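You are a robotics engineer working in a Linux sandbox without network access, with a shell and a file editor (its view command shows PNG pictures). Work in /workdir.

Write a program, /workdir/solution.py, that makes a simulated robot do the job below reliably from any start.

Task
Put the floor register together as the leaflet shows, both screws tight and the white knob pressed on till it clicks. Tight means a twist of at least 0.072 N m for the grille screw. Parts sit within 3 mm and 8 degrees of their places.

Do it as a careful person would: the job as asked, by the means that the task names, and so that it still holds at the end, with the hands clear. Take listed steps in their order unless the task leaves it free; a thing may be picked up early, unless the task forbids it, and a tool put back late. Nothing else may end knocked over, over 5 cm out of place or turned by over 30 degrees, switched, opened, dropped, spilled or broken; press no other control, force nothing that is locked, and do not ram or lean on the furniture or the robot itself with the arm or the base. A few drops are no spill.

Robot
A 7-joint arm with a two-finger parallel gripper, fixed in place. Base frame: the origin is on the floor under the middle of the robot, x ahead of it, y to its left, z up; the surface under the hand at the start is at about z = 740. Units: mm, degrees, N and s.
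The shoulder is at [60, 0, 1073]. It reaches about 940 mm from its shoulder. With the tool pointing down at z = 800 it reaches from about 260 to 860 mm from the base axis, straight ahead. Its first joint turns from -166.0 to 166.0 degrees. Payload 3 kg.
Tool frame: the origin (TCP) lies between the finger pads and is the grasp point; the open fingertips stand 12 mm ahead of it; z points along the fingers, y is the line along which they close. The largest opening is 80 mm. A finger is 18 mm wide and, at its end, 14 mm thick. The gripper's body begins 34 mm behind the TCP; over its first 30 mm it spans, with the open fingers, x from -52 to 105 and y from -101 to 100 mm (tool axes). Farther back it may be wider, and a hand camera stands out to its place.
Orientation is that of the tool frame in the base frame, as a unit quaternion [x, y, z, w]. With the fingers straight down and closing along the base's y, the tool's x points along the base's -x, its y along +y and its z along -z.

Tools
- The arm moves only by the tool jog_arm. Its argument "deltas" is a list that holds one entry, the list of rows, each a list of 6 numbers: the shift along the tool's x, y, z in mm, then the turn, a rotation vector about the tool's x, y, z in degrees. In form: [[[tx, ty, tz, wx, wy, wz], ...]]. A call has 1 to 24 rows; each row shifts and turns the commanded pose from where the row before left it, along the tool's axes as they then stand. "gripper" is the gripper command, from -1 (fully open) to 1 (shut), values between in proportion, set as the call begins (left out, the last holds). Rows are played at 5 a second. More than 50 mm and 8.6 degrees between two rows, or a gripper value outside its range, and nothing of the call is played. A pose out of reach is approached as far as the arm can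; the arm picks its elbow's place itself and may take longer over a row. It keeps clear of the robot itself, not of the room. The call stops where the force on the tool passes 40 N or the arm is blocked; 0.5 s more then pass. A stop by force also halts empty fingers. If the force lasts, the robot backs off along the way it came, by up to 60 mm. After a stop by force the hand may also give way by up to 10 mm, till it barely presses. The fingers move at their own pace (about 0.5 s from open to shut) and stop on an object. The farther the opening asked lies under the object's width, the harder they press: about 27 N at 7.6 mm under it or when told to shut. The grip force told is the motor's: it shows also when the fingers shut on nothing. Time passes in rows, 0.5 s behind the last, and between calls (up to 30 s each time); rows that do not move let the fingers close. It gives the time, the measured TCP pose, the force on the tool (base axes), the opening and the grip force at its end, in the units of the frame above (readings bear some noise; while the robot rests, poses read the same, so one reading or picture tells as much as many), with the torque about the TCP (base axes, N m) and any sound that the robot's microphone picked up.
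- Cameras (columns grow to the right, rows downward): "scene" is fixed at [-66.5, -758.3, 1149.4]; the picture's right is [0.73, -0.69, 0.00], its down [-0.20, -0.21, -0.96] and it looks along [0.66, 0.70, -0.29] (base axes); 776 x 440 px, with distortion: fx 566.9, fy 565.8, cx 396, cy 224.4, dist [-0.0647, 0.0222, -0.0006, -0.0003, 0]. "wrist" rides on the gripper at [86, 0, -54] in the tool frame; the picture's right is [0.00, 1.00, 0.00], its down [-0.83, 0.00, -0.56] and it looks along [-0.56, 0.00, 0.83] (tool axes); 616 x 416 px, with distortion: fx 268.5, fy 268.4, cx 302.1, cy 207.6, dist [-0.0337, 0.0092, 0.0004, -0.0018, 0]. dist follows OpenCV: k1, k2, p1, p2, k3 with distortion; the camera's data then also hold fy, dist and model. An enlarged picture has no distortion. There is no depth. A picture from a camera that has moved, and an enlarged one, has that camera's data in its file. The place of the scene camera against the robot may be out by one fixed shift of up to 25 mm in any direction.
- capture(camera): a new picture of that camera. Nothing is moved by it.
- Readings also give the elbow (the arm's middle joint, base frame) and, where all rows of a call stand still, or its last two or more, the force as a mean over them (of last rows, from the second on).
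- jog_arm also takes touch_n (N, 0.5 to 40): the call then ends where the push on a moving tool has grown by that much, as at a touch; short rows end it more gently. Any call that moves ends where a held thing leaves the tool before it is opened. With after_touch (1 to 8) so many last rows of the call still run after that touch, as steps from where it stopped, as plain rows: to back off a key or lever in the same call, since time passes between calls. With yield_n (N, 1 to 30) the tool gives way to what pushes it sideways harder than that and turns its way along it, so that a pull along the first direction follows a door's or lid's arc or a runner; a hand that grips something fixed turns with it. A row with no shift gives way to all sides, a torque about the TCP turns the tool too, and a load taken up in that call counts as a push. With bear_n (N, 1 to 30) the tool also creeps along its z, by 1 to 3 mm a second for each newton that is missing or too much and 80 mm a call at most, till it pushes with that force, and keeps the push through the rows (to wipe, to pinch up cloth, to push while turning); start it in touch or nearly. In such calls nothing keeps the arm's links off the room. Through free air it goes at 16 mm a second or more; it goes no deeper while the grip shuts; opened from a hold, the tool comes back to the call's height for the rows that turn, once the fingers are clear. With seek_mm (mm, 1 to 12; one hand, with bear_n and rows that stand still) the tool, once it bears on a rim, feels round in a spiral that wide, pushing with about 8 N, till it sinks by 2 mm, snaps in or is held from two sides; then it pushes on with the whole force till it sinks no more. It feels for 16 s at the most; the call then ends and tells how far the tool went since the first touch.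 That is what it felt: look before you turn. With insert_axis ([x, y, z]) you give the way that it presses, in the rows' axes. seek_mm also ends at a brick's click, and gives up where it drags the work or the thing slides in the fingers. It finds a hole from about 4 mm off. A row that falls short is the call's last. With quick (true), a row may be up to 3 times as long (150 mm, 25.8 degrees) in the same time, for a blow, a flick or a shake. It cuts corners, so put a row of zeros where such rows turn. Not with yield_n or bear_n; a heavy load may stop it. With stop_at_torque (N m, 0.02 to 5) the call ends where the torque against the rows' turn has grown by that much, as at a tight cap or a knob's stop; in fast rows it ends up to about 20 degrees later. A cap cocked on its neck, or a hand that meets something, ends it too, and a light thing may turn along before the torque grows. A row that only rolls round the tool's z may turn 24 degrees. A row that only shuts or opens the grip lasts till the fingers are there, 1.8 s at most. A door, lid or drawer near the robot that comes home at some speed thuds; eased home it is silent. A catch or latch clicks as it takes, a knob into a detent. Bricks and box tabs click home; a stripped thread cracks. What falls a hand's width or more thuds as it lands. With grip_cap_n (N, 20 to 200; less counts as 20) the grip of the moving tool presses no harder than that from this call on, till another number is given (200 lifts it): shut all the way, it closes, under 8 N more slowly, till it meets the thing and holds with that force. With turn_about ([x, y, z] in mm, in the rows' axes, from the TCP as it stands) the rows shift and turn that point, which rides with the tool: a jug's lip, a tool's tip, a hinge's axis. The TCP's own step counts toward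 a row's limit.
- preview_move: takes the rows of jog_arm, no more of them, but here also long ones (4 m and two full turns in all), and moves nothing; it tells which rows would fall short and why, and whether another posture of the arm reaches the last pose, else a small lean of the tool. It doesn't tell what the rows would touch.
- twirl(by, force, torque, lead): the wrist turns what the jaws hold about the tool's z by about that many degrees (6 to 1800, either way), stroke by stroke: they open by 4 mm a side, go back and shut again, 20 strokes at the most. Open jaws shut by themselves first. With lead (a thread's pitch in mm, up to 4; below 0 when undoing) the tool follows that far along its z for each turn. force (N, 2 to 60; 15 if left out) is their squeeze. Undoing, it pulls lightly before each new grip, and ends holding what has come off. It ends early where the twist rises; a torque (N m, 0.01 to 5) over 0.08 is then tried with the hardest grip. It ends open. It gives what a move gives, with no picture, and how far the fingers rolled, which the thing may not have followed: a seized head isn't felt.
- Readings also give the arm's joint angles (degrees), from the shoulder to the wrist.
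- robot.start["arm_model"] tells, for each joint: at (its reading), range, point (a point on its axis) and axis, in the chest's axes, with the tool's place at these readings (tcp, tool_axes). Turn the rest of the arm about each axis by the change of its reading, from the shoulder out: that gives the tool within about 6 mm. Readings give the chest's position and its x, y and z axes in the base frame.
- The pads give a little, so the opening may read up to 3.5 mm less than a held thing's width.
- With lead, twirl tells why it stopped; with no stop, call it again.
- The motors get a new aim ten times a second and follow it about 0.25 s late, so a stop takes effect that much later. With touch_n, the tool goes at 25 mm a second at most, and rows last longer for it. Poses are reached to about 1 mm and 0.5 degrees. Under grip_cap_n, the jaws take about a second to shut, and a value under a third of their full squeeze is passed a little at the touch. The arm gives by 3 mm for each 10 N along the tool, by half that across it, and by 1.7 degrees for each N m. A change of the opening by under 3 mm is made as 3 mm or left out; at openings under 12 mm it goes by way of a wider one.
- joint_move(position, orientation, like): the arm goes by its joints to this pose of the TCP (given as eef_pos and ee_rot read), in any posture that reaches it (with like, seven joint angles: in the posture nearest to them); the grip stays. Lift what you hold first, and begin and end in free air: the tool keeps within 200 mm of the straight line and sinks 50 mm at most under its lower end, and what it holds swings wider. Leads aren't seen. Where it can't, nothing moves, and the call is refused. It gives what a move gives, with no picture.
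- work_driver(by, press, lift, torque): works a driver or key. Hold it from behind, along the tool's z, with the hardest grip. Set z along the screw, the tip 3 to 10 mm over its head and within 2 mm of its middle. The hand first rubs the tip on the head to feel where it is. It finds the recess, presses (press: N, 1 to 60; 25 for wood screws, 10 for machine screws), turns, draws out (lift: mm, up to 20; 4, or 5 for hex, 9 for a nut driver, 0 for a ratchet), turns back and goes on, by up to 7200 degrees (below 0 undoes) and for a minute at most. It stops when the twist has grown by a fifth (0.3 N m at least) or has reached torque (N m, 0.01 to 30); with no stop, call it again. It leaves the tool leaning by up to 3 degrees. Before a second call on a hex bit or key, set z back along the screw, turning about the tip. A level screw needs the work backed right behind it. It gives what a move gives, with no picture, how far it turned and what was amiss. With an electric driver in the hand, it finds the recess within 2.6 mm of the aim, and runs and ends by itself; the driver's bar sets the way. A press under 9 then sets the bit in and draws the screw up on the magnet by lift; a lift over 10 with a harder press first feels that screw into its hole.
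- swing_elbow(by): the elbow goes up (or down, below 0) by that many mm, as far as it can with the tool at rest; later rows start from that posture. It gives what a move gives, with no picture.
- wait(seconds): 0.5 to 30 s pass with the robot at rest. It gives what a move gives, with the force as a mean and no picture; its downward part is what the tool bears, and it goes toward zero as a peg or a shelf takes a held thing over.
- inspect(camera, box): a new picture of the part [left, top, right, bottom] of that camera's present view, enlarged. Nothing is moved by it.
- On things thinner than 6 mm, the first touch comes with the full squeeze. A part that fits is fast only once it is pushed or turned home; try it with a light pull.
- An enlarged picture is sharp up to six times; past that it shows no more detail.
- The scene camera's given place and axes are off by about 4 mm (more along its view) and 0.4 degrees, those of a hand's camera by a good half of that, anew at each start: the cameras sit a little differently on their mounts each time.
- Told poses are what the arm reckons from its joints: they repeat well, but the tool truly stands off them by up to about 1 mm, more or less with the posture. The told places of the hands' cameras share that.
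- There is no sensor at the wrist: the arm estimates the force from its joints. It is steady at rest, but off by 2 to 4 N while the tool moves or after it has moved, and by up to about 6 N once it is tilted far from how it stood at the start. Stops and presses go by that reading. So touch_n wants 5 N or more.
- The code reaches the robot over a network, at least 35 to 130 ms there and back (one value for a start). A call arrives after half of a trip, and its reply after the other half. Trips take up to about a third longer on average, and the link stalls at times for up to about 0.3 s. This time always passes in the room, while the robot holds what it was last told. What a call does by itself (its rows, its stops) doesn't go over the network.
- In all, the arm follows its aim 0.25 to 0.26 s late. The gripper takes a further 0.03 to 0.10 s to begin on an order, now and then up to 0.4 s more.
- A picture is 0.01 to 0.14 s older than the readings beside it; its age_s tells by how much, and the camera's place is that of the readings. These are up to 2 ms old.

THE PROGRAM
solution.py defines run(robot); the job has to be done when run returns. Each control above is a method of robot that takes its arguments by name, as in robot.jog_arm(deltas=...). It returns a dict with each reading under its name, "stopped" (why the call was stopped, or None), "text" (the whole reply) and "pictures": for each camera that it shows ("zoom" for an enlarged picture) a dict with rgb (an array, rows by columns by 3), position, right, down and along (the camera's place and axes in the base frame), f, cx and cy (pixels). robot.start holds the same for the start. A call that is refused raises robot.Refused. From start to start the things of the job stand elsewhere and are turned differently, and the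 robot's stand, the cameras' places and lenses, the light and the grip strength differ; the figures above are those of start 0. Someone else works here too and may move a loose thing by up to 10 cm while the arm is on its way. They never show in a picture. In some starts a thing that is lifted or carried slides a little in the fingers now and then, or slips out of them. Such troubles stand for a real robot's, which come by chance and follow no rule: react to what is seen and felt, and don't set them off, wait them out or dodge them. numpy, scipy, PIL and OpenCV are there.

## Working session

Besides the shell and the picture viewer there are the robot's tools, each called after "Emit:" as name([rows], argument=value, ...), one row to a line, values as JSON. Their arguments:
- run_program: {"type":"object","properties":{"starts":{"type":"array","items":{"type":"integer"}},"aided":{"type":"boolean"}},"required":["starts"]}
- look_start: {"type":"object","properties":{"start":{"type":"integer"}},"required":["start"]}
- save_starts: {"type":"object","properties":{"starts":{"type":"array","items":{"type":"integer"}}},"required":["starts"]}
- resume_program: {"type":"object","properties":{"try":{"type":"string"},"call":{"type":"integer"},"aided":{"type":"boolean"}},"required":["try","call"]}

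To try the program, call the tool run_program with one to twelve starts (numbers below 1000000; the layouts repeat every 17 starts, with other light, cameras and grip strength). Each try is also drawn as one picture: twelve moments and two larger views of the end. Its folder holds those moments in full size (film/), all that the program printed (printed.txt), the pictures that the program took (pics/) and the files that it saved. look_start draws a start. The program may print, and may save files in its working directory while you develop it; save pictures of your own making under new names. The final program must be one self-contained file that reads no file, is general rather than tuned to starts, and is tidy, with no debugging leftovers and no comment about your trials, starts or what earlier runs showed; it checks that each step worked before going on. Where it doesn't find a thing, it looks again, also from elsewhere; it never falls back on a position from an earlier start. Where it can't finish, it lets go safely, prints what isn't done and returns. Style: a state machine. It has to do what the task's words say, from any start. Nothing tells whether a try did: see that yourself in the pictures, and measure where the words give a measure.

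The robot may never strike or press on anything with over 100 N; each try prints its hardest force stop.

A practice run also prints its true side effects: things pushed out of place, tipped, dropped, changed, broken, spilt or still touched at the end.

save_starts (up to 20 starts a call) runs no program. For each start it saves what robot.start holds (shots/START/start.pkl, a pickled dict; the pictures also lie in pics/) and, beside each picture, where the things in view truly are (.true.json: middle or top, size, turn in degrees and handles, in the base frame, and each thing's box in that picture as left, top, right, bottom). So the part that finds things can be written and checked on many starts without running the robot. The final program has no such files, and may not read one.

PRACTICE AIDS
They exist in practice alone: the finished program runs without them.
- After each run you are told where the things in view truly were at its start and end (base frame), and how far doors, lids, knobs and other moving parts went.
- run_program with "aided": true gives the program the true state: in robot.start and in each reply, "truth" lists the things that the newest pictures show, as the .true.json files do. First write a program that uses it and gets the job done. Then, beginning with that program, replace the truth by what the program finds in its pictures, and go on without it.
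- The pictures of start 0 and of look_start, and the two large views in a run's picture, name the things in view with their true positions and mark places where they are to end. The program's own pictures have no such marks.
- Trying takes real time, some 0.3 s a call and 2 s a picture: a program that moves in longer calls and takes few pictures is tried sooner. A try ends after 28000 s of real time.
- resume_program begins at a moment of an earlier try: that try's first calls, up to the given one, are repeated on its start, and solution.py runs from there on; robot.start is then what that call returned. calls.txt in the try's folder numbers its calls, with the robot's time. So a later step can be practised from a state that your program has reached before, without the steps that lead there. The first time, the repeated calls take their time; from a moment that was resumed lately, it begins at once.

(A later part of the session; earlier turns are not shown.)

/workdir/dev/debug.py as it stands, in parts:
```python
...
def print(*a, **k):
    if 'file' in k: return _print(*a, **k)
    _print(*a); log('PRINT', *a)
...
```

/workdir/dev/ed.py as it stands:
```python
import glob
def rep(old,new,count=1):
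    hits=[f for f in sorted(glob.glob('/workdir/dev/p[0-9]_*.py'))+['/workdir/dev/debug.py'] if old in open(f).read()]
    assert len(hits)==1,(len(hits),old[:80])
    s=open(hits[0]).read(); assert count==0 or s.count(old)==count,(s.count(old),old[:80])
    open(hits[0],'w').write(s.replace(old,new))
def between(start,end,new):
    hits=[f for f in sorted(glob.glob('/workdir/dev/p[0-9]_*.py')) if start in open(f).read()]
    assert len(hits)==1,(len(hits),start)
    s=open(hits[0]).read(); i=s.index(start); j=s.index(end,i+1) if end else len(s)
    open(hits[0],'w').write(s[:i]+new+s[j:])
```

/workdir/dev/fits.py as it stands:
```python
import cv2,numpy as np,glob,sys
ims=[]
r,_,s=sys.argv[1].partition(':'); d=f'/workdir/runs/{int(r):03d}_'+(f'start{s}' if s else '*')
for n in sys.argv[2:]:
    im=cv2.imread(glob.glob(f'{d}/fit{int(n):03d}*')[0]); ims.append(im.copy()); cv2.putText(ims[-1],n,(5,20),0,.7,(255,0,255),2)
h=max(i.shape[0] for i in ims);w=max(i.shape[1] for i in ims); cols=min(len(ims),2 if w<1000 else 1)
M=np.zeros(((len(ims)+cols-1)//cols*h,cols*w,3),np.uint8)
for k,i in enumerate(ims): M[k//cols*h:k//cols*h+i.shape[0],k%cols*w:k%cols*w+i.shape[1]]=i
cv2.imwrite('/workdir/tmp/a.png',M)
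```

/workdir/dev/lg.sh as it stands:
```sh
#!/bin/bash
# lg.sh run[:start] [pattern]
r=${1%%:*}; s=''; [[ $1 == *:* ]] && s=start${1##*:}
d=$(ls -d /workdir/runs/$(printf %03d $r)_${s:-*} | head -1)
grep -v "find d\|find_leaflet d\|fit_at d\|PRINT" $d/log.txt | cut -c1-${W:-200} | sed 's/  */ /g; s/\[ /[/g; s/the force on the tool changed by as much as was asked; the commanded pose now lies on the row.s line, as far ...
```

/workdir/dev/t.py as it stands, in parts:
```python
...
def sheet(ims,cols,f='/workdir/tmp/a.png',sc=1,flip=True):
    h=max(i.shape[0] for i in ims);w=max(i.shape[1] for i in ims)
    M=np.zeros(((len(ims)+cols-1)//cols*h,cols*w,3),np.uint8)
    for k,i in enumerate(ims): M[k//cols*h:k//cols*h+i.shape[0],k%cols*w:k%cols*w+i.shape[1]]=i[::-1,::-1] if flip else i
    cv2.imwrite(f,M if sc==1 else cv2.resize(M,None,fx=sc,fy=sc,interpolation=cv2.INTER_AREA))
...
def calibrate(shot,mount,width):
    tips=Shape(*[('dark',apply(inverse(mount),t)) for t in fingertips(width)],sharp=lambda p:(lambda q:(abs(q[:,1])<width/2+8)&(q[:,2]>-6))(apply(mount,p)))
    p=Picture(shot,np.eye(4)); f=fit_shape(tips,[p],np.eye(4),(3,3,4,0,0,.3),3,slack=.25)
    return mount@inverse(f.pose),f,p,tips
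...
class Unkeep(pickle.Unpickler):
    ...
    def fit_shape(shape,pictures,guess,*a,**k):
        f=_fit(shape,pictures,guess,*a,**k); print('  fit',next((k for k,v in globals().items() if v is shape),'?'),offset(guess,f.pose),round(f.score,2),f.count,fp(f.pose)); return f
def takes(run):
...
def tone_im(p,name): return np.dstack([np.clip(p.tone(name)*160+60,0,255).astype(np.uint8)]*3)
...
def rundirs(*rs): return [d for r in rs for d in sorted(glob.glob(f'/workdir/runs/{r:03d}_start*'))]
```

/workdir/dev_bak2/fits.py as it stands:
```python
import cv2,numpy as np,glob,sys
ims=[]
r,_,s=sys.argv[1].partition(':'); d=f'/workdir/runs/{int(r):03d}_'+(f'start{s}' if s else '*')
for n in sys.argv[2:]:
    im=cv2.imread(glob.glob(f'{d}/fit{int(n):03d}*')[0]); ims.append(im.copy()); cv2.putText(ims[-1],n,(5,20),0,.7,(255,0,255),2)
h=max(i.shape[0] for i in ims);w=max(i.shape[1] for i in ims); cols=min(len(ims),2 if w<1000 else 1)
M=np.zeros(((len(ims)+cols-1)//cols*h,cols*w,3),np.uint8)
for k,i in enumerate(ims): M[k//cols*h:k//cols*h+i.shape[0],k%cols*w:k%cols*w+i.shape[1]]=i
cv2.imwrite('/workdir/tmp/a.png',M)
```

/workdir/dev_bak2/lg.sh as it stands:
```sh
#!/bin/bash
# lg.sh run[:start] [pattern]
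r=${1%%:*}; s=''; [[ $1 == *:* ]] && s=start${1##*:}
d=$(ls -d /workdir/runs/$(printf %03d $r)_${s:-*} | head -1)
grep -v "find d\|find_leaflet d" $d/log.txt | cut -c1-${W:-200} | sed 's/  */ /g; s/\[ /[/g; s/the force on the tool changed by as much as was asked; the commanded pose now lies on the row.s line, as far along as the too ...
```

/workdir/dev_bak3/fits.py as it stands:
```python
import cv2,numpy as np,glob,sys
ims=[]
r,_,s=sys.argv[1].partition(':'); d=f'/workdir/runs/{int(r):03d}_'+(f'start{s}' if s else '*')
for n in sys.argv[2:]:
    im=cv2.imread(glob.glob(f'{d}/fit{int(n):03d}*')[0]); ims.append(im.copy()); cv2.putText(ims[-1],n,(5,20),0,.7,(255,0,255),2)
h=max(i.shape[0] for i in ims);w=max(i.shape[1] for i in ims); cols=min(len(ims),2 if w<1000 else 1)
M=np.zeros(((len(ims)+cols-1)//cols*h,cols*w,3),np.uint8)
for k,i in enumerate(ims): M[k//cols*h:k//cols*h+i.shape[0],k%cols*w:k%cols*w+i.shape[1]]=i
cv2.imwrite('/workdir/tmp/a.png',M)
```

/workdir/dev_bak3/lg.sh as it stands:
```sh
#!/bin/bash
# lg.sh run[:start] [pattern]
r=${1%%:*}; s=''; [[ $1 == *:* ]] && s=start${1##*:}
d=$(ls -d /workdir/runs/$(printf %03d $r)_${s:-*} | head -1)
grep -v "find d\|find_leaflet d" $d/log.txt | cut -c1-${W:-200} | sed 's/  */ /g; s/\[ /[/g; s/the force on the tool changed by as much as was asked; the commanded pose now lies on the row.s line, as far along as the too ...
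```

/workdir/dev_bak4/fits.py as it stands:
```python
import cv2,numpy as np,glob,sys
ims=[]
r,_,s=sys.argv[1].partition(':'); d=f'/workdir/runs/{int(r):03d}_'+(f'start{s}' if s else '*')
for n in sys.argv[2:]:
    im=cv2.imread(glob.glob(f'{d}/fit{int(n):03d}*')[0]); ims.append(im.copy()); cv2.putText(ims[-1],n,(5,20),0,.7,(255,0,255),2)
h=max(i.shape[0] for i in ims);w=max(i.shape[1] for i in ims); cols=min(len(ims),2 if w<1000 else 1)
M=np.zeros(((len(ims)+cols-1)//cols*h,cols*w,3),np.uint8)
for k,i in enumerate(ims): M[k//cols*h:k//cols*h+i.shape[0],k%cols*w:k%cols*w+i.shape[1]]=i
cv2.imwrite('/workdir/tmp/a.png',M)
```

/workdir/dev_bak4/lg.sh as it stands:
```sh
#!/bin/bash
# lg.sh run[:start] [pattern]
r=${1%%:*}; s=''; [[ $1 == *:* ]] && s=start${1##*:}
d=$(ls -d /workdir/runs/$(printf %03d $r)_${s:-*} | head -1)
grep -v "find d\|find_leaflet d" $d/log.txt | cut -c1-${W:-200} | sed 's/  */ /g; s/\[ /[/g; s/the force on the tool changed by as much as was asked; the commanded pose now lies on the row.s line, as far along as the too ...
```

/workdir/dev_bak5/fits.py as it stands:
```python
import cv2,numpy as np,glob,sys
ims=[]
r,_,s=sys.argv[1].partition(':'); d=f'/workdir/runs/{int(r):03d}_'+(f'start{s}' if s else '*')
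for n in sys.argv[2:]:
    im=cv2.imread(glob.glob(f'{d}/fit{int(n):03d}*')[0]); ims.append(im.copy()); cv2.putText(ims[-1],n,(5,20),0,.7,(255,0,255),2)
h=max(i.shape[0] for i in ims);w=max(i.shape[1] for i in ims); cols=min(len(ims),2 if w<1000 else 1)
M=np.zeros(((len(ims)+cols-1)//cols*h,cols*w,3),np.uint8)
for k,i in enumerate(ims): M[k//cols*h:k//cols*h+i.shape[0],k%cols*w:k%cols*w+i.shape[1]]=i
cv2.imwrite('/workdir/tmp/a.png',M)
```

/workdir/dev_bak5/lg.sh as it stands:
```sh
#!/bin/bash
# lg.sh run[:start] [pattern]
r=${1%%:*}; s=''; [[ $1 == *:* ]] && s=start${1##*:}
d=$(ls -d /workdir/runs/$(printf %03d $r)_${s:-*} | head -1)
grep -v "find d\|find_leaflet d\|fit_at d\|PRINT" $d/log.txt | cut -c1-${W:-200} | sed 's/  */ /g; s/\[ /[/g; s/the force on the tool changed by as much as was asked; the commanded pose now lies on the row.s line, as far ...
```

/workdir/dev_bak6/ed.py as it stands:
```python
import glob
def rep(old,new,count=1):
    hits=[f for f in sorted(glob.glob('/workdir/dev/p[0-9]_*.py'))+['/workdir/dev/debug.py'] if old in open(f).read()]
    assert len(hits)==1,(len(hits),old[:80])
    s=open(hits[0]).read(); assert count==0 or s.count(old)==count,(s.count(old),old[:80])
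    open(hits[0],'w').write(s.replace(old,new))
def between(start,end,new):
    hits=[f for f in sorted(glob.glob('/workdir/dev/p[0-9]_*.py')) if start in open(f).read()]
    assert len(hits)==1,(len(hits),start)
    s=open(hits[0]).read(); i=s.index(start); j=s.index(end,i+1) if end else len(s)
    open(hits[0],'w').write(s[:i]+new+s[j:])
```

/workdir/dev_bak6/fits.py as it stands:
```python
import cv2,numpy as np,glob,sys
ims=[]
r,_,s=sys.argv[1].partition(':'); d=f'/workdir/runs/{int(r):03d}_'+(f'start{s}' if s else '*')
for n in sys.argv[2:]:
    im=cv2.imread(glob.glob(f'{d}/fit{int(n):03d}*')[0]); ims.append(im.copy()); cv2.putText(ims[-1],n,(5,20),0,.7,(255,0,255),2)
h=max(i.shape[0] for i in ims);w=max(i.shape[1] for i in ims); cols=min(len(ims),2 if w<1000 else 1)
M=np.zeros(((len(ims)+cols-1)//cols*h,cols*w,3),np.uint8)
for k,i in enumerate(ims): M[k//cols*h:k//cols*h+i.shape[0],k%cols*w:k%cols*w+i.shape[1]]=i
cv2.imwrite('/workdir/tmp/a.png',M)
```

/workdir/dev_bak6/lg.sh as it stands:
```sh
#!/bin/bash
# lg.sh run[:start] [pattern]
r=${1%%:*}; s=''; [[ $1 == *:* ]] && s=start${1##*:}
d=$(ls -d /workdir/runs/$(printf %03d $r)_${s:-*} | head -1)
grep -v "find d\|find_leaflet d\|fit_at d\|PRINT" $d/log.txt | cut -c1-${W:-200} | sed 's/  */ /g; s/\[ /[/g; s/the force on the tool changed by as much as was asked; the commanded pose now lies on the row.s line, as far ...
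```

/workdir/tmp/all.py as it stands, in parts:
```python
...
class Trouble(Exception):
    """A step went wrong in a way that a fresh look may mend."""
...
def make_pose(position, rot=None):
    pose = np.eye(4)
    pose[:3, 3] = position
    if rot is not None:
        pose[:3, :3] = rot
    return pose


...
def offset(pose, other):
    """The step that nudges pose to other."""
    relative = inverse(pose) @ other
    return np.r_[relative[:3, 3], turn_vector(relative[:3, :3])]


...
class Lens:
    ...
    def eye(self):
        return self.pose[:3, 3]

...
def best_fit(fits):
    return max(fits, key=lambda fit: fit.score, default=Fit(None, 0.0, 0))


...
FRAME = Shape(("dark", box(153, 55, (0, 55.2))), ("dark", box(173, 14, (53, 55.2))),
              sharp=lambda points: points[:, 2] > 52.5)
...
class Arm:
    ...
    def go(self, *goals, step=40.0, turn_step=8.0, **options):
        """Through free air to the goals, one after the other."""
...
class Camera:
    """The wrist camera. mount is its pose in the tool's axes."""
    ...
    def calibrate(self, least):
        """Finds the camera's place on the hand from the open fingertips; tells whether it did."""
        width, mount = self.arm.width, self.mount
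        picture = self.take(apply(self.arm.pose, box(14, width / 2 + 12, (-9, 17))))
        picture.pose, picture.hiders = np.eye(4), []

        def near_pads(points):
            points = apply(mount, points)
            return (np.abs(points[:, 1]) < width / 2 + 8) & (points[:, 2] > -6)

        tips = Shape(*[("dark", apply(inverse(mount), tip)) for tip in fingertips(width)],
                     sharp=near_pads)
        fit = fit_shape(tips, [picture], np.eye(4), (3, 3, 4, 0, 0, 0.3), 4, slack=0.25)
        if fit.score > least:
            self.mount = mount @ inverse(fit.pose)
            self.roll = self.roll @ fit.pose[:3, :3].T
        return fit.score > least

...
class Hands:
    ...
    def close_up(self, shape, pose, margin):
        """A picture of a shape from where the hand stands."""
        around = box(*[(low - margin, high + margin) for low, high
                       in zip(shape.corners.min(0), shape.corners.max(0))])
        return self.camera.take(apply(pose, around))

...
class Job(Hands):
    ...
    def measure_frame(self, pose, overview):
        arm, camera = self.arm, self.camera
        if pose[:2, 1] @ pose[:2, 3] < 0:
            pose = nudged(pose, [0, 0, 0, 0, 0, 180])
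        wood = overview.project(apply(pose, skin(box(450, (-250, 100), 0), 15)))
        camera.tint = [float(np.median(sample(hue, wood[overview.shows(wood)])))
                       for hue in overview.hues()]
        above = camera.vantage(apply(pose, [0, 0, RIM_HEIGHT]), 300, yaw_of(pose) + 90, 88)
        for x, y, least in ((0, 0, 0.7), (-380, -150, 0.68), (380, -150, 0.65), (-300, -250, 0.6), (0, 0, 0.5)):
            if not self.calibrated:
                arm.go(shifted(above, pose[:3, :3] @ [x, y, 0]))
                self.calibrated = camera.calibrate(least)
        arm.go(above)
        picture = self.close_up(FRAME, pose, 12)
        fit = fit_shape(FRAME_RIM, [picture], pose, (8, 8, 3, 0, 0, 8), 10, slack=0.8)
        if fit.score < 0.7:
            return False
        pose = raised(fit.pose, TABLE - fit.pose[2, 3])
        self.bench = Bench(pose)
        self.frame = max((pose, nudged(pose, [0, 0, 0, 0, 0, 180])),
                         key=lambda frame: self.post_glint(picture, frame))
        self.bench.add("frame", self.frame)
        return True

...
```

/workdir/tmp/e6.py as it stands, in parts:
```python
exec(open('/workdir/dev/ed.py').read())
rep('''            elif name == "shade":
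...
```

```bash
cd /workdir; grep "calibrate\|measure_frame" runs/052_start185/log.txt | cut -c1-170; for d in runs/05[12]_*; do echo -n "${d##*start}: "; grep "calibrate" $d/log.txt | sed 's/.*calibrate d//; s/ n .*//; s/  */ /g' | tr '\n' ';'; grep "RIM measure_frame" $d/log.txt | sed 's/.*at \[//; s/  */ /g'| head -1; done; python3 dev/fits.py 52:185 2 3 4 5 6 7
```

```text
[7 10s]   fit#2 ? calibrate d [-1.56  1.6   4.6   0.    0.    0.15] score 0.37 n 106 at [-1.56  1.6   4.6 ] 0.2
[10 14s]   fit#3 ? calibrate d [-0.32  1.89  7.17  0.    0.    0.68] score 0.45 n 103 at [-0.32  1.89  7.17] 0.7
[13 21s]   fit#4 ? calibrate d [-0.72  2.6   7.68  0.    0.    0.  ] score 0.29 n 102 at [-0.72  2.6   7.68] 0.0
[16 26s]   fit#5 ? calibrate d [-1.48  1.69  4.88  0.    0.    0.14] score 0.32 n 106 at [-1.48  1.69  4.88] 0.1
[19 30s]   fit#6 ? calibrate d [-1.71  1.44  4.13  0.    0.    0.16] score 0.38 n 106 at [-1.71  1.44  4.13] 0.2
[22 33s]   fit#7 FRAME_RIM measure_frame d [ 0.72 -1.81  5.63  0.    0.   -0.11] score 0.96 n 442 at [543.62  45.2  745.63] -90.3
173:  [-2.42 -2.11 2.28 0. 0. 0.11] score 0.81; 420.77 -350.98 739.77] -135.1
174:  [-1.51 0.34 3.43 0. 0. 0.07] score 0.81;595.84 49.78 739.76] -90.0
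175:  [-1.56 -2.3 0.92 0. 0. -0.11] score 0.81;644.21 150.32 739.9 ] -90.1
176:  [-1.63 -0.92 -2.03 0. 0. -0.08] score 0.79;544.68 48.62 739.32] -90.2
177:  [-1.32 1.03 3.51 0. 0. -0.13] score 0.83;491.35 420.91 740.12] -45.1
178:  [ 1.69 -0.43 3.42 0. 0. 0.12] score 0.80;545.15 0.91 739.95] -90.2
179:  [ 1.06 -1.01 -2.6 0. 0. -0.04] score 0.80;542.9 -0.12 739.54] -90.0
180:  [ 1.16 1.9 -1.61 0. 0. 0.05] score 0.71;544.71 100.89 740.82] -89.8
181:  [ 1.16 -1.34 -6.27 0. 0. -0.08] score 0.72; 491.77 -278.51 740.73] -135.1
182:  [-1.51 2.67 -1.61 0. 0. -0.14] score 0.80;544.73 49.75 739.64] -90.0
183:  [ 0.44 -2.44 1.26 0. 0. -0.01] score 0.81;544.84 100.33 740.82] -90.0
184:  [-1.4 1.83 2.84 0. 0. -0.04] score 0.81;595.61 50.46 739.99] -90.0
185:  [-1.56 1.6 4.6 0. 0. 0.15] score 0.37; [-0.32 1.89 7.17 0. 0. 0.68] score 0.45; [-0.72 2.6 7.68 0. 0. 0. ] score 0.29; [-1.48 1.69 4.88 0. 0. 0.14] score 0.32; [-1.71 1.44 4.13 0. 0. 0.16] score 0.38;543.62 45.2 745.63] -90.3
186:  [-1.13 1.09 -4.01 0. 0. -0.15] score 0.78;544.65 198.49 739.73] -90.2
187:  [ 1.1 -0.36 -3.36 0. 0. -0.03] score 0.79;594.57 50.28 740.6 ] -90.1
188:  [0.09 1.07 4.04 0. 0. 0.31] score 0.81;544.59 50.49 739.7 ] -90.1
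189:  [-1.51 -0.5 -1.94 0. 0. -0.06] score 0.75;545.61 149.8 739.82] -90.0
190:  [ 1.23 2.82 -0.58 0. 0. -0.19] score 0.81; 420.7 -349.47 741.13] -135.2
191:  [ 0.95 -0.05 0.96 0. 0. -0.29] score 0.82;595.4 49.9 740.14] -90.0
192:  [ 0.95 2.51 0.43 0. 0. -0.21] score 0.79;644.69 149.36 738.48] -90.1
193:  [ 0.81 -0.4 -1.45 0. 0. 0.17] score 0.78;544.46 51.19 740.06] -90.0
194:  [ 1.62 3.89 -2.05 0. 0. -0.13] score 0.77;490.3 420.36 739.93] -45.0
195:  [ 0.13 0.32 -3.71 0. 0. 0.16] score 0.77;544.42 0.12 739.78] -90.1
196:  [ 2.13 -1.83 0.58 0. 0. -0.11] score 0.78;544.33 -0.12 739.92] -90.5
```

View /workdir/tmp/a.png

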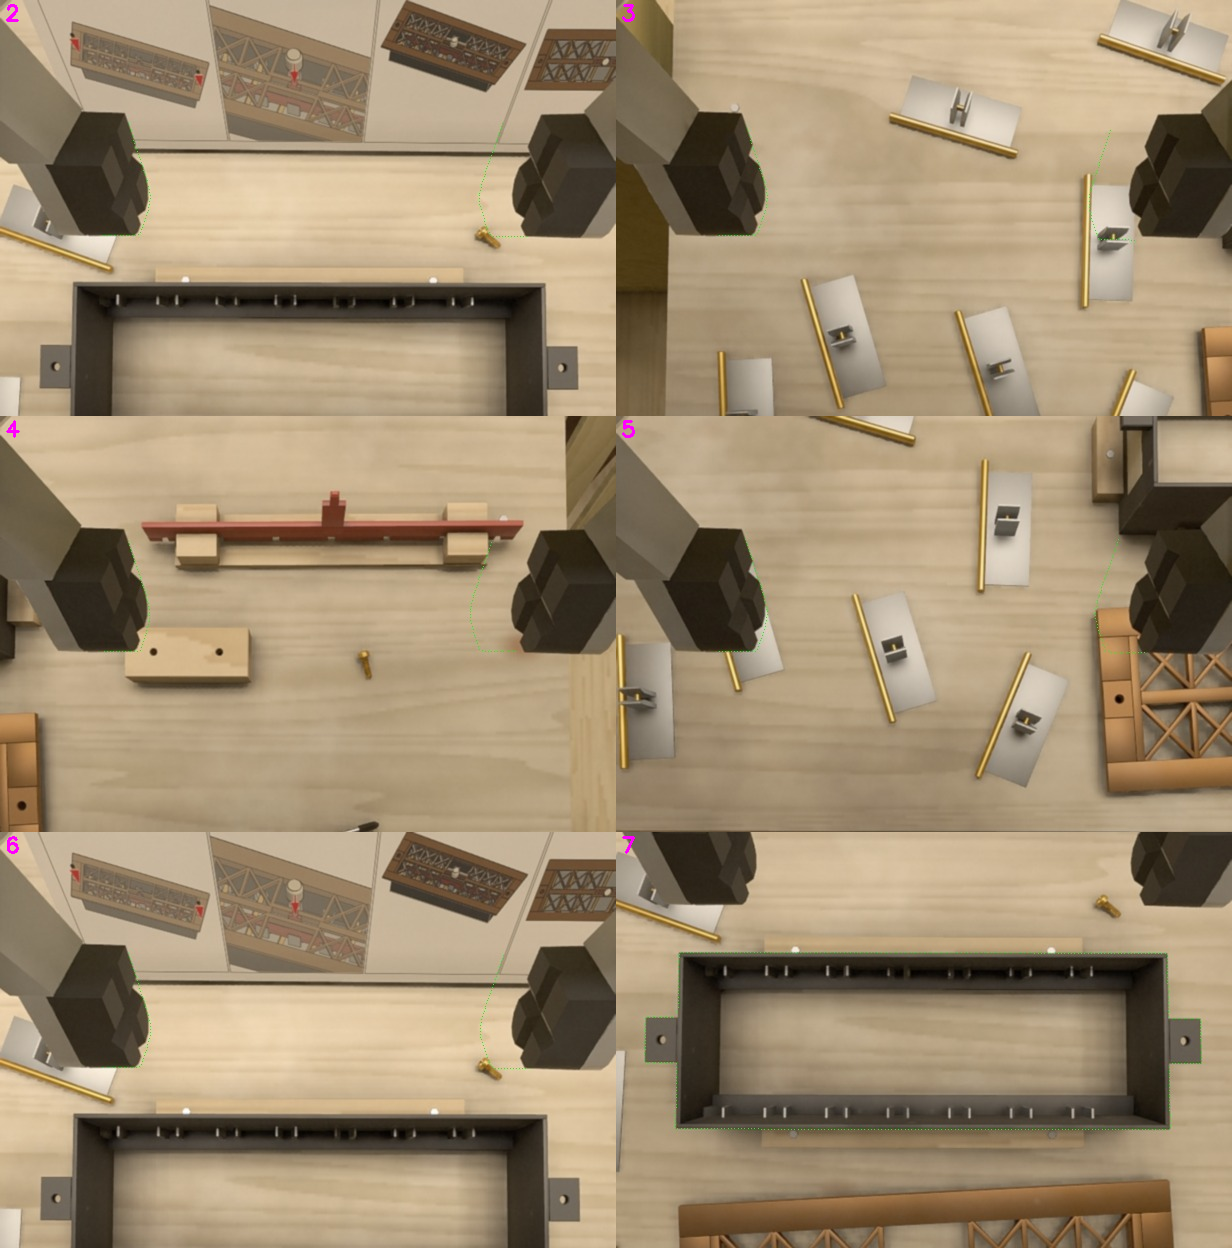

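```bash
cd /workdir; cat > tmp/e.py <<'E'
exec(open('/workdir/dev/ed.py').read())
rep('''        fit = fit_shape(tips, [picture], np.eye(4), (3, 3, 4, 0, 0, 0.3), 4, slack=0.25)
''','''        fit = best_fit(fit_shape(tips, [picture], make_pose(guess), (3, 3, 4, 0, 0, 0.3), 4, slack=0.25)
                       for guess in itertools.product((0, 3.5, -3.5), (0, 3.5, -3.5), (0, 6, -6)))
''')
rep('''        arm.go(above)
        picture = self.close_up(FRAME, pose, 12)
''','''        if not self.calibrated:
            raise Trouble("the fingertips are not seen well enough to place the camera")
        arm.go(above)
        picture = self.close_up(FRAME, pose, 12)
''')
E
python3 tmp/e.py; cat > tmp/x.py <<'E'
exec(open('/workdir/dev/t.py').read())
class A: pass
for d in rundirs(52)[:12]:
    p=takes(d)[1]; c=Camera.__new__(Camera); c.arm=A(); c.arm.width=p.width; c.arm.pose=p.hand; c.mount=p.mount; c.roll=np.eye(3); c.take=lambda pts:p
    t=time.time(); ok=c.calibrate(.7); print(d[-3:],ok,offset(c.mount,p.mount),round(time.time()-t,1))
E
python3 tmp/x.py;  W=190 dev/lg.sh 52:186 | awk '/STEP seat_bar/{f=1} f' | head -32 | cut -c1-190
```

```text
185 True [-4.75 -1.43 -5.77 -0.    0.    0.27] 0.3
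186 True [-1.13  1.09 -4.01 -0.    0.   -0.15] 0.3
187 True [ 1.1  -0.36 -3.36  0.   -0.   -0.03] 0.3
188 True [ 0.09  1.07  4.04 -0.    0.    0.31] 0.3
189 True [-1.51 -0.5  -1.94 -0.    0.   -0.06] 0.3
190 True [ 1.23  2.82 -0.58 -0.    0.   -0.19] 0.3
191 True [ 0.95 -0.05  0.96  0.    0.   -0.29] 0.3
192 True [ 0.95  2.51  0.43 -0.    0.   -0.21] 0.3
193 True [ 0.81 -0.4  -1.45 -0.   -0.    0.17] 0.3
194 True [ 1.62  3.89 -2.05  0.   -0.   -0.13] 0.3
195 True [ 0.13  0.32 -3.71 -0.    0.    0.17] 0.3
196 True [ 2.13 -1.83  0.58  0.    0.   -0.11] 0.3
[253 435s] STEP seat_bar
[256 442s] jog_arm {} -> the held thing left the tool (injected) [545.2 197.1 862.3] F [1.9 0.1 1. ] w 0.0 
[256 442s] TROUBLE seat_bar the arm stopped: the held thing left the tool (injected)
[258 446s] STEP find_stray
[276 474s] fit#73 BAR fit_long[0.66, 0.66, 0.66, 0.66, 0.65] d [-1.17 1.83 -0.9 10.97 -0.87 -0.3 ] score 0.66 n 810 at [550.39 199.08 762.11] 90.1
[276 474s] fit#74 BAR fit_long[0.66, 0.66, 0.66, 0.65, 0.61] d [6.05 0.06 -0.01 0.23 -0.29 -0.04] score 0.67 n 809 at [550.34 196.85 762.09] 90.1
[276 474s] SEARCH tie bar [1.39 0.5 85. ] -> (array([1.62, 5.69, 22.09]), 'x', array([-1. , -0.01, 0. ]), 'z', array([0.01, -0.32, 0.95])) []
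[276 474s] STEP take_stray
[280 494s] feel [-0. -0. -36.] False h 85.0 aim [0.25 -0.39 0.53] F [1.1, 1.7, 2.4]
[281 495s] settle 1 miss [0.25 -0.29 0.73 -0.19 0. 0.23] aim [0.25 -0.29 0.73] j [28. 20. -5. 135. 5. 25. -162.]
[282 497s] feel [-0. -0. -14.] False h 71.4 aim [0.54 0.12 0.93] F [2.2, 1.1, 1.8]
[283 499s] grip 0 -> 0.0 34.3
[284 500s] grip 21.8 -> 22.0 0.0
[284 500s] TROUBLE take_stray the fingers missed the tie bar
[286 504s] STEP find_stray
[305 536s] fit#75 BAR fit_long[0.65, 0.65, 0.64, 0.64, 0.63] d [6.2 1.32 0.66 10.48 0.95 0.02] score 0.65 n 802 at [550.4 197.06 762.16] 90.1
[305 536s] fit#76 BAR fit_long[0.65, 0.65, 0.65, 0.64, 0.62] d [1.59 0.09 0.06 0.29 0.23 0.03] score 0.65 n 804 at [550.29 198.65 762.18] 90.0
[305 536s] fit#77 BAR fit_long[0.65, 0.65, 0.65, 0.65, 0.62] d [6.7 0.01 0.04 0.07 -0.23 -0.03] score 0.66 n 803 at [550.28 197.07 762.22] 90.1
[305 536s] SEARCH tie bar [1.62 5.69 22.09] -> (array([1.4 , 5.63, 22.22]), 'x', array([-1., -0., 0.]), 'z', array([0. , -0.33, 0.94])) []
[305 536s] STEP take_stray
[308 549s] feel [-0. -0. -36.] False h 84.5 aim [-0.4 -0.09 -0.01] F [1.9, 0.7, 0.1]
[309 550s] settle 1 miss [-0.5 -0.09 0.19 0.07 -0.11 -0.08] aim [-0.5 -0.09 0.19] j [48. 22. -24. 134. 19. 27. 9.]
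[310 553s] feel [-0. -0. -14.] False h 70.7 aim [0. -0.19 0.19] F [0.3, 1.3, 1.6]
[311 554s] grip 0 -> 0.0 30.1
[312 556s] grip 21.4 -> 21.1 0.0
[312 556s] TROUBLE take_stray the fingers missed the tie bar
[314 559s] STEP find_stray
[332 589s] fit#78 BAR fit_long[0.67, 0.67, 0.66, 0.66, 0.65] d [5.3 1. 2.66 11.08 -0.74 -0.34] score 0.67 n 801 at [550.25 197.79 761.51] 90.1
[332 589s] SEARCH tie bar [1.4 5.63 22.22] -> (array([0.68, 5.61, 21.51]), 'x', array([-1., -0., 0.]), 'z', array([0. , -0.32, 0.95])) []
[332 589s] STEP take_stray
[336 610s] feel [-0. -0. -36.] False h 85.0 aim [0.36 0.03 1.14] F [1.6, 0.3, 1.2]
[338 612s] settle 2 miss [-0.13 -0.27 0.04 -0.23 0.23 0.03] aim [0.23 -0.23 1.28] j [39. 21. -15. 134. 13. 26. -167.]
```

```bash
cd /workdir; python3 dev/fits.py 52:186 74; cp tmp/a.png tmp/b.png; for s in 190 193 194; do echo == $s; W=190 dev/lg.sh 52:$s | awk '/STEP seat_bar/{f=1} f' | grep "SEARCH\|TROUBLE\|grip\|feel" | head -16 | cut -c1-170; done
```

```text
== 190
[221 377s] TROUBLE seat_bar the arm stopped: the held thing left the tool (injected)
[241 409s] SEARCH tie bar [215.69 101.01 180.68] -> (array([201.32, 103.25, 2.09]), 'x', array([0.17, 0.99, -0. ]), 'z', array([0.99, -0.17, -0.01])) []
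[244 423s] feel [-0. -0. -36.] False h 27.9 aim [0.33 -0.86 0.86] F [2.3, 1.6, -2.9]
[247 428s] feel [-0. -0. -16.5] True h 16.6 aim [0. 0. 0.] F [4.2, 2.4, -1.9]
[247 428s] TROUBLE take_stray something is in the way of the tie bar
[268 464s] SEARCH tie bar [201.32 103.25 2.09] -> (array([201.25, 103.4 , 1.62]), 'x', array([-0.17, -0.99, 0. ]), 'z', array([0.99, -0.17, 0.01])) []
[271 478s] feel [-0. -0. -36.] False h 27.9 aim [0.82 0.17 1.32] F [2.0, 2.6, -3.1]
[275 484s] feel [-0. -0. -16.5] True h 16.5 aim [0. 0. 0.] F [2.4, 3.0, -2.3]
[275 484s] TROUBLE take_stray something is in the way of the tie bar
[296 520s] SEARCH tie bar [201.25 103.4 1.62] -> (array([201.32, 103.28, 2.17]), 'x', array([-0.17, -0.99, 0. ]), 'z', array([0.99, -0.17, -0. ])) []
[299 534s] feel [-0. -0. -36.] False h 27.3 aim [0.9 -0.15 0.57] F [2.6, 4.4, -3.5]
[302 539s] feel [-0. -0. -16.5] True h 16.7 aim [0. 0. 0.] F [3.5, 3.3, -3.1]
[302 539s] TROUBLE take_stray something is in the way of the tie bar
[323 574s] SEARCH tie bar [201.32 103.28 2.17] -> (array([201.31, 103.27, 1.83]), 'x', array([-0.17, -0.99, 0. ]), 'z', array([0.99, -0.17, 0.01])) []
[326 588s] feel [-0. -0. -36.] False h 28.5 aim [0.56 -0.59 1.66] F [1.6, 2.7, -3.1]
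[329 593s] feel [-0. -0. -16.5] True h 16.6 aim [0. 0. 0.] F [0.4, 1.5, -3.6]
== 193
[243 408s] TROUBLE seat_bar the arm stopped: the held thing left the tool (injected)
[263 440s] SEARCH tie bar [24.56 1.68 84.09] -> (array([24.1 , 1.95, 40.85]), 'x', array([-0.99, -0. , -0.12]), 'z', array([-0.12, -0.05, 0.99])) []
[267 457s] feel [-0. -0. -36.] False h 92.1 aim [-0.28 -0.28 -0.44] F [1.5, 0.6, 1.0]
[272 464s] feel [-0. -0. -14.] False h 78.2 aim [0.78 -0.15 -0.19] F [1.0, -1.0, -0.2]
[273 466s] grip 0 -> 4.0 39.0
[276 475s] feel [-0. -0. -17.] False h 47.8 aim [0.52 0.28 0.14] F [2.1, -0.1, -3.1]
[277 478s] feel [-0. -0. -16.] True h 39.7 aim [0. 0. 0.] F [1.3, -0.5, 0.3]
[278 479s] grip 16.0 -> 16.1 0.0
[298 513s] SEARCH tie bar [-220.44 54.58 1.76] -> (array([-221.99, 54.12, 1.5 ]), 'x', array([0. , -1. , 0.01]), 'z', array([-1. , -0. , 0.01])) []
[302 530s] feel [-0. -0. -36.] False h 27.7 aim [-0.43 -0.38 0.18] F [-2.4, 0.2, 0.9]
[306 536s] feel [-0. -0. -16.5] True h 15.4 aim [0. 0. 0.] F [-2.2, 1.5, 0.7]
[307 537s] grip 0 -> 5.3 39.5
[310 547s] feel [-0. -0. -17.] False h 60.8 aim [-0.63 -0.79 0.26] F [3.9, 2.0, -3.7]
[311 550s] feel [-0. -0. -16.] False h 44.4 aim [-1.37 -0.72 0.39] F [4.6, 1.4, -2.6]
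[312 551s] grip 17.3 -> 17.4 0.0
[332 583s] SEARCH tie bar [-328.7 55.49 -8.42] -> (array([-351.77, 32.46, 1.56]), 'x', array([-0.7 , 0.72, 0. ]), 'z', array([0.72, 0.7 , 0.06])) []
== 194
[209 357s] feel [-0. -0. -22.] True h 68.3 aim [0. 0. 0.] F [0.4, 0.4, 1.8]
[215 364s] feel [-0. -0. -22.] True h 68.5 aim [0. 0. 0.] F [-0.4, -0.7, 3.2]
[221 371s] feel [-0. -0. -22.] True h 68.5 aim [0. 0. 0.] F [-0.2, 1.1, 2.2]
[227 378s] feel [-0. -0. -22.] True h 68.1 aim [0. 0. 0.] F [-0.4, -2.0, 3.8]
[233 385s] feel [-0. -0. -22.] True h 74.2 aim [0. 0. 0.] F [-0.4, -1.6, 1.8]
[239 392s] feel [-0. -0. -22.] True h 68.4 aim [0. 0. 0.] F [0.8, -0.1, 2.5]
[239 392s] TROUBLE seat_bar the tie bar does not go down onto the pins
[247 403s] feel [-0. -0. -22.] True h 68.3 aim [0. 0. 0.] F [-0.5, 0.7, 2.7]
[252 408s] feel [-0. -0. -22.] True h 68.4 aim [0. 0. 0.] F [0.6, 0.0, 2.5]
[258 416s] feel [-0. -0. -22.] True h 68.3 aim [0. 0. 0.] F [-0.7, 1.2, 2.0]
[263 421s] feel [-0. -0. -22.] True h 68.2 aim [0. 0. 0.] F [0.6, -1.8, 1.3]
[270 429s] feel [-0. -0. -22.] True h 74.1 aim [0. 0. 0.] F [-0.7, 0.8, 0.7]
[276 436s] feel [-0. -0. -22.] True h 68.2 aim [0. 0. 0.] F [-1.0, -0.9, 1.5]
[276 436s] TROUBLE seat_bar the tie bar does not go down onto the pins
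[281 448s] feel [-0. -0. -17.] True h 60.4 aim [0. 0. 0.] F [-0.4, 0.1, 1.9]
[282 449s] grip 15.7 -> 15.8 0.1
```

View /workdir/tmp/b.png

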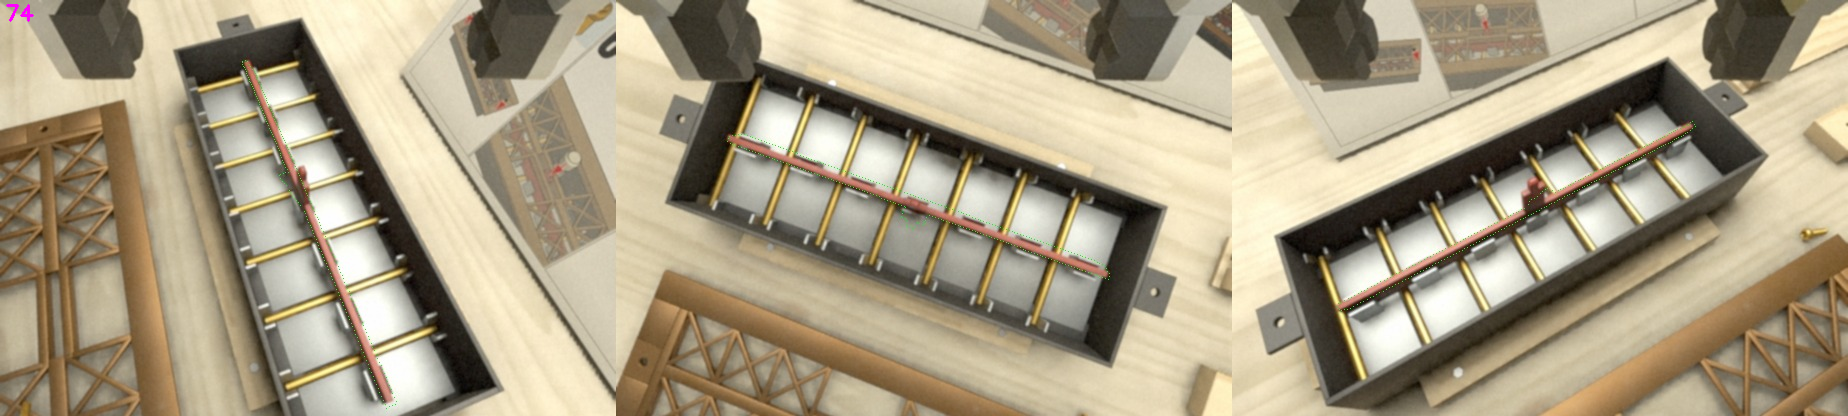

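```bash
cd /workdir; for s in 191 195; do echo == $s; W=190 dev/lg.sh 52:$s | awk '/STEP take_knob/{f=1} f' | grep "SEARCH\|TROUBLE\|grip\|feel\|KNOB" | grep -v "36.\] False" | head -24 | cut -c1-175; done
```

```text
== 191
[719 1694s] fit#122 KNOB refit d [0.56 0.14 0. 0. 0. 0. ] score 0.92 n 111 at [599.13 -257.88 740. ] -90.5
[721 1698s] feel [-0. -0. -62.] False h 17.4 aim [0.64 0.35 -1.59] F [0.5, -0.2, 1.3]
[724 1702s] grip 0 -> 19.1 34.2
[728 1711s] TROUBLE set_knob_on the arm stopped: the held thing left the tool (injected)
[742 1734s] fit#123 KNOB_BODY locate_knob[0.41, 0.39, 0.38, 0.38, 0.38] d [0. 0. -9. 0. 0. 0.] score 0.41 n 0 at [552.97 -3.94 799.02] 140.0
[751 1752s] fit#124 KNOB_BODY locate_knob[0.35, 0.35, 0.34, 0.32, 0.32] d [0. 0. -9. 0. 0. 0.] score 0.35 n 0 at [541.63 -18.23 816.25] -90.0
[760 1770s] fit#125 KNOB_BODY locate_knob[0.44, 0.41, 0.39, 0.38, 0.35] d [0. 0. -9. 0. 0. 0.] score 0.44 n 0 at [555.95 65.61 806.88] 180.0
[772 1792s] fit#126 KNOB_BODY locate_knob[0.07, 0.07, 0.07, 0.07, 0.07] d [0. 0. -9. 0. 0. 0.] score 0.07 n 0 at [432.58 58.61 750.21] 150.0
[784 1814s] fit#127 KNOB_BODY locate_knob[0.69, 0.61, 0.6, 0.59, 0.49] d [0. 0. -9. 0. 0. 0.] score 0.69 n 0 at [609.69 66.65 806.75] 0.0
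[784 1814s] SEARCH knob [27.2 -99.31 82.2 ] -> (array([-16.75, 14.28, 66.75]), 'x', array([-0., 0., -1.]), 'z', array([-0., 1., 0.])) []
[792 1838s] feel [-0. -0. -14.] False h 77.3 aim [0.09 -0.76 2.39] F [-0.8, -0.6, 0.8]
[793 1839s] grip 0 -> 0.0 26.8
[794 1840s] grip 29.0 -> 29.0 0.1
[794 1840s] TROUBLE take_stray the fingers missed the knob
[809 1870s] fit#128 KNOB_BODY locate_knob[0.54, 0.52, 0.47, 0.41, 0.41] d [0. 0. -9. 0. 0. 0.] score 0.54 n 0 at [606.2 137.87 810.17] 0.0
[809 1870s] SEARCH knob [-16.75 14.28 66.75] -> (array([-87.97, 10.77, 70.17]), 'x', array([-0., 0., -1.]), 'z', array([-0., 1., 0.])) []
[817 1892s] feel [-0. -0. -14.] False h 80.7 aim [-0.05 -0.32 -1.69] F [0.6, 0.7, 1.0]
[818 1894s] grip 0 -> 0.0 22.9
[819 1895s] grip 35.4 -> 35.0 0.1
[819 1895s] TROUBLE take_stray the fingers missed the knob
[834 1924s] fit#129 KNOB_BODY locate_knob[0.54, 0.52, 0.52, 0.52, 0.46] d [0. 0. -9. 0. 0. 0.] score 0.54 n 0 at [599.93 105.62 806.27] 0.0
[834 1924s] SEARCH knob [-87.97 10.77 70.17] -> (array([-55.72, 4.51, 66.27]), 'x', array([-0., 0., -1.]), 'z', array([-0., 1., 0.])) []
[841 1945s] feel [-0. -0. -14.] False h 76.5 aim [-0.75 0.46 -2.4 ] F [-1.0, -0.2, 1.6]
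[842 1946s] grip 0 -> 0.0 27.1
== 195
[723 1727s] TROUBLE take_knob the knob does not stand handy
[737 1750s] fit#128 KNOB_BODY locate_knob[0.47, 0.45, 0.44, 0.39, 0.37] d [0. -0. -9. 0. 0. 0.] score 0.47 n 0 at [587.55 -142.14 799.02] 180.0
[746 1764s] fit#129 KNOB_BODY locate_knob[0.95, 0.94, 0.57, 0.5, 0.48] d [0. 0. -9. 0. 0. 0.] score 0.95 n 0 at [648.54 -173.88 753.5 ] 180.0
[746 1764s] SEARCH knob [171.55 103.72 0. ] -> (array([173.87, 104.32, -4.5 ]), 'x', array([-0., 1., 0.]), 'z', array([0., 0., 1.])) []
[752 1778s] feel [-0. -0. -16.5] True h 13.6 aim [0. 0. 0.] F [0.6, 0.6, 1.6]
[753 1779s] grip 0 -> 19.0 30.2
[757 1787s] TROUBLE lay_stray the arm stopped: the held thing left the tool (injected)
[771 1810s] fit#130 KNOB_BODY locate_knob[0.46, 0.44, 0.38, 0.38, 0.37] d [0. 0. -9. 0. 0. 0.] score 0.46 n 0 at [514.62 -105.63 815. ] 90.0
[780 1826s] fit#131 KNOB_BODY locate_knob[0.38, 0.38, 0.36, 0.33, 0.33] d [0. 0. -9. 0. 0. 0.] score 0.38 n 0 at [505.54 -148.44 818.85] 0.0
[789 1843s] fit#132 KNOB_BODY locate_knob[0.46, 0.46, 0.39, 0.38, 0.35] d [0. 0. -9. 0. 0. 0.] score 0.46 n 0 at [556.84 -139.6 807.28] 180.0
[801 1864s] fit#133 KNOB_BODY locate_knob[0.47, 0.41, 0.38, 0.36, 0.34] d [0. 0. -9. 0. 0. 0.] score 0.47 n 0 at [576.66 -147.5 820.12] 180.0
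[810 1881s] fit#134 KNOB_BODY locate_knob[0.45, 0.41, 0.41, 0.4, 0.39] d [0. 0. -9. 0. 0. 0.] score 0.45 n 0 at [570.28 -105.38 814.6 ] 90.0
[819 1898s] fit#135 KNOB_BODY locate_knob[0.54, 0.52, 0.48, 0.47, 0.41] d [0. 0. -9. 0. 0. 0.] score 0.54 n 0 at [560.78 -126.05 815.86] 0.0
[819 1898s] SEARCH knob [212.52 -23.43 75.5 ] -> (array([126.15, 16.5 , 75.86]), 'x', array([-0., 0., -1.]), 'z', array([-0., 1., 0.])) []
[825 1913s] feel [-0. -0. -14.] False h 83.4 aim [-0.1 1.4 1.56] F [2.2, -0.8, 1.0]
[826 1915s] grip 0 -> 0.0 21.1
[827 1916s] grip 35.4 -> 35.0 0.1
[827 1916s] TROUBLE take_stray the fingers missed the knob
[841 1938s] fit#136 KNOB_BODY locate_knob[0.58, 0.54, 0.5, 0.48, 0.42] d [0. 0. -9. 0. 0. 0.] score 0.58 n 0 at [558.01 -68.26 805.03] 90.0
[841 1938s] SEARCH knob [126.15 16.5 75.86] -> (array([68.36, 13.67, 65.03]), 'x', array([-0., -0., -1.]), 'z', array([-1., -0., 0.])) []
[849 1955s] feel [-0. -0. -14.] False h 76.5 aim [1.47 0.05 0.71] F [1.2, -1.1, -1.0]
[850 1956s] grip 0 -> 0.0 23.2
[851 1958s] grip 35.9 -> 36.0 0.0
[851 1958s] TROUBLE take_stray the fingers missed the knob
```

```bash
cd /workdir; for s in 187 188 196; do echo == $s; W=190 dev/lg.sh 52:$s | awk '/STEP take_knob/{f=1} f' | grep "SEARCH\|TROUBLE\|grip\|KNOB_BODY" | grep -v "36.\] False" | head -14 | cut -c1-150; done; cat > tmp/x.py <<'E'
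exec(open('/workdir/dev/t.py').read())
ims=[]
for s,c in ((195,760),(191,731)):
    T=[p for p in takes(f'/workdir/runs/052_start{s}') if p.call>=c]
    p=T[0]; print(p.call,p.who); ims+=[cv2.resize(x,(616,416)) for x in (p.rgb[:,:,::-1],tone_im(p,'pale'),T[2].rgb[:,:,::-1])]
sheet(ims,3)
E
python3 tmp/x.py
```

```text
== 187
[843 1816s] grip 0 -> 19.2 31.2
[847 1825s] TROUBLE set_knob_on the arm stopped: the held thing left the tool (injected)
[861 1849s] fit#132 KNOB_BODY locate_knob[0.4, 0.31, 0.31, 0.31, 0.3] d [0. 0. -9. 0. 0. 0.] score 0.40 n 0 at [556.28 66.84 806.78] 180.0
[870 1866s] fit#133 KNOB_BODY locate_knob[0.33, 0.33, 0.33, 0.32, 0.32] d [0. 0. -9. 0. 0. 0.] score 0.33 n 0 at [534.39 0.17 820.12] 90.0
[879 1883s] fit#134 KNOB_BODY locate_knob[0.3, 0.3, 0.29, 0.29, 0.29] d [0. 0. -9. 0. 0. 0.] score 0.30 n 0 at [539.62 -12.4 812.7 ] -90.0
[891 1902s] fit#135 KNOB_BODY locate_knob[0.65, 0.64, 0.55, 0.53, 0.52] d [0. 0. -9. 0. 0. 0.] score 0.65 n 0 at [473.94 71.49 749.66] -10.0
[891 1902s] SEARCH knob [1.78 -98.42 94.9 ] -> (array([-21.01, -120.67, 9.66]), 'x', array([0., 0., -1.]), 'z', array([0.17, 0.99, 0. ])) []
[899 1924s] grip 0 -> 19.2 31.0
[904 1936s] grip 31.2 -> 31.2 0.1
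[919 1961s] fit#136 KNOB_BODY locate_knob[0.64, 0.56, 0.54, 0.5, 0.5] d [0. 0. -9. 0. 0. 0.] score 0.64 n 0 at [425.36 100.98 749.15] -40.0
[919 1961s] SEARCH knob [-53.75 -169.44 8. ] -> (array([-50.41, -169.3 , 9.15]), 'x', array([0., 0., -1.]), 'z', array([0.64, 0.77, 0. ])) []
[927 1982s] grip 0 -> 19.4 30.7
[932 1993s] grip 31.2 -> 31.2 0.1
[947 2018s] fit#137 KNOB_BODY locate_knob[1.02, 1.02, 0.5, 0.5, 0.49] d [0. 0. -9. 0. 0. 0.] score 1.02 n 0 at [446.65 84.96 743.25] 0.0
== 188
[609 1394s] grip 0 -> 18.6 32.8
[613 1400s] TROUBLE set_knob_on the arm stopped: the held thing left the tool (injected)
[627 1422s] fit#111 KNOB_BODY locate_knob[0.8, 0.63, 0.56, 0.53, 0.5] d [0. 0. -9. 0. 0. 0.] score 0.80 n 0 at [732.26 -249.49 749.34] -170.0
[627 1422s] SEARCH knob [311.47 119.67 44.6 ] -> (array([299.63, 188.23, 9.34]), 'x', array([0., -0., -1.]), 'z', array([0.18, -0.98, 0. ])) []
[633 1438s] grip 0 -> 18.6 33.3
[639 1452s] grip 30.6 -> 30.8 0.1
[653 1475s] fit#112 KNOB_BODY locate_knob[0.97, 0.96, 0.57, 0.54, 0.53] d [0. 0. -9. 0. 0. 0.] score 0.97 n 0 at [642.07 -227.98 753.07] 180.0
[653 1475s] SEARCH knob [274.53 98.31 4.84] -> (array([278.3 , 98. , -4.93]), 'x', array([-0., 1., 0.]), 'z', array([0., 0., 1.])) []
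[660 1493s] grip 0 -> 19.0 33.2
[666 1509s] grip 31.0 -> 31.2 0.1
[680 1533s] fit#113 KNOB_BODY locate_knob[0.95, 0.95, 0.59, 0.57, 0.54] d [0. 0. -9. 0. 0. 0.] score 0.95 n 0 at [643.86 -224.89 739.18] 0.0
[680 1533s] SEARCH knob [275.3 99.72 -4.83] -> (array([275.19, 99.78, -0.82]), 'x', array([-0., 1., 0.]), 'z', array([0., 0., 1.])) []
[689 1550s] grip 0 -> 19.0 33.1
[699 1568s] grip 36 -> 36.1 0.1
== 196
[676 1557s] grip 0 -> 19.2 35.1
[680 1564s] TROUBLE set_knob_on the arm stopped: the held thing left the tool (injected)
[694 1586s] fit#125 KNOB_BODY locate_knob[0.66, 0.61, 0.56, 0.53, 0.51] d [0. 0. -9. 0. 0. 0.] score 0.66 n 0 at [493.28 -454.26 749.89] 50.0
[694 1586s] SEARCH knob [396.23 -5.57 34. ] -> (array([454.53, -47.48, 9.89]), 'x', array([-0., 0., -1.]), 'z', array([-0.77, 0.64, 0. ])) []
[701 1601s] grip 0 -> 18.9 35.3
[707 1620s] grip 30.9 -> 30.9 0.2
[722 1645s] fit#126 KNOB_BODY locate_knob[1.0, 1.0, 0.53, 0.5, 0.5] d [0. 0. -9. 0. 0. 0.] score 1.00 n 0 at [506. -434.52 738.32] 0.0
[722 1645s] SEARCH knob [440.27 -35.33 5.79] -> (array([434.69, -34.91, -1.68]), 'x', array([-0.01, 1. , 0. ]), 'z', array([0., 0., 1.])) []
[729 1660s] grip 0 -> 18.9 34.9
[739 1679s] grip 36 -> 36.0 0.0
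762 snap
733 snap
```

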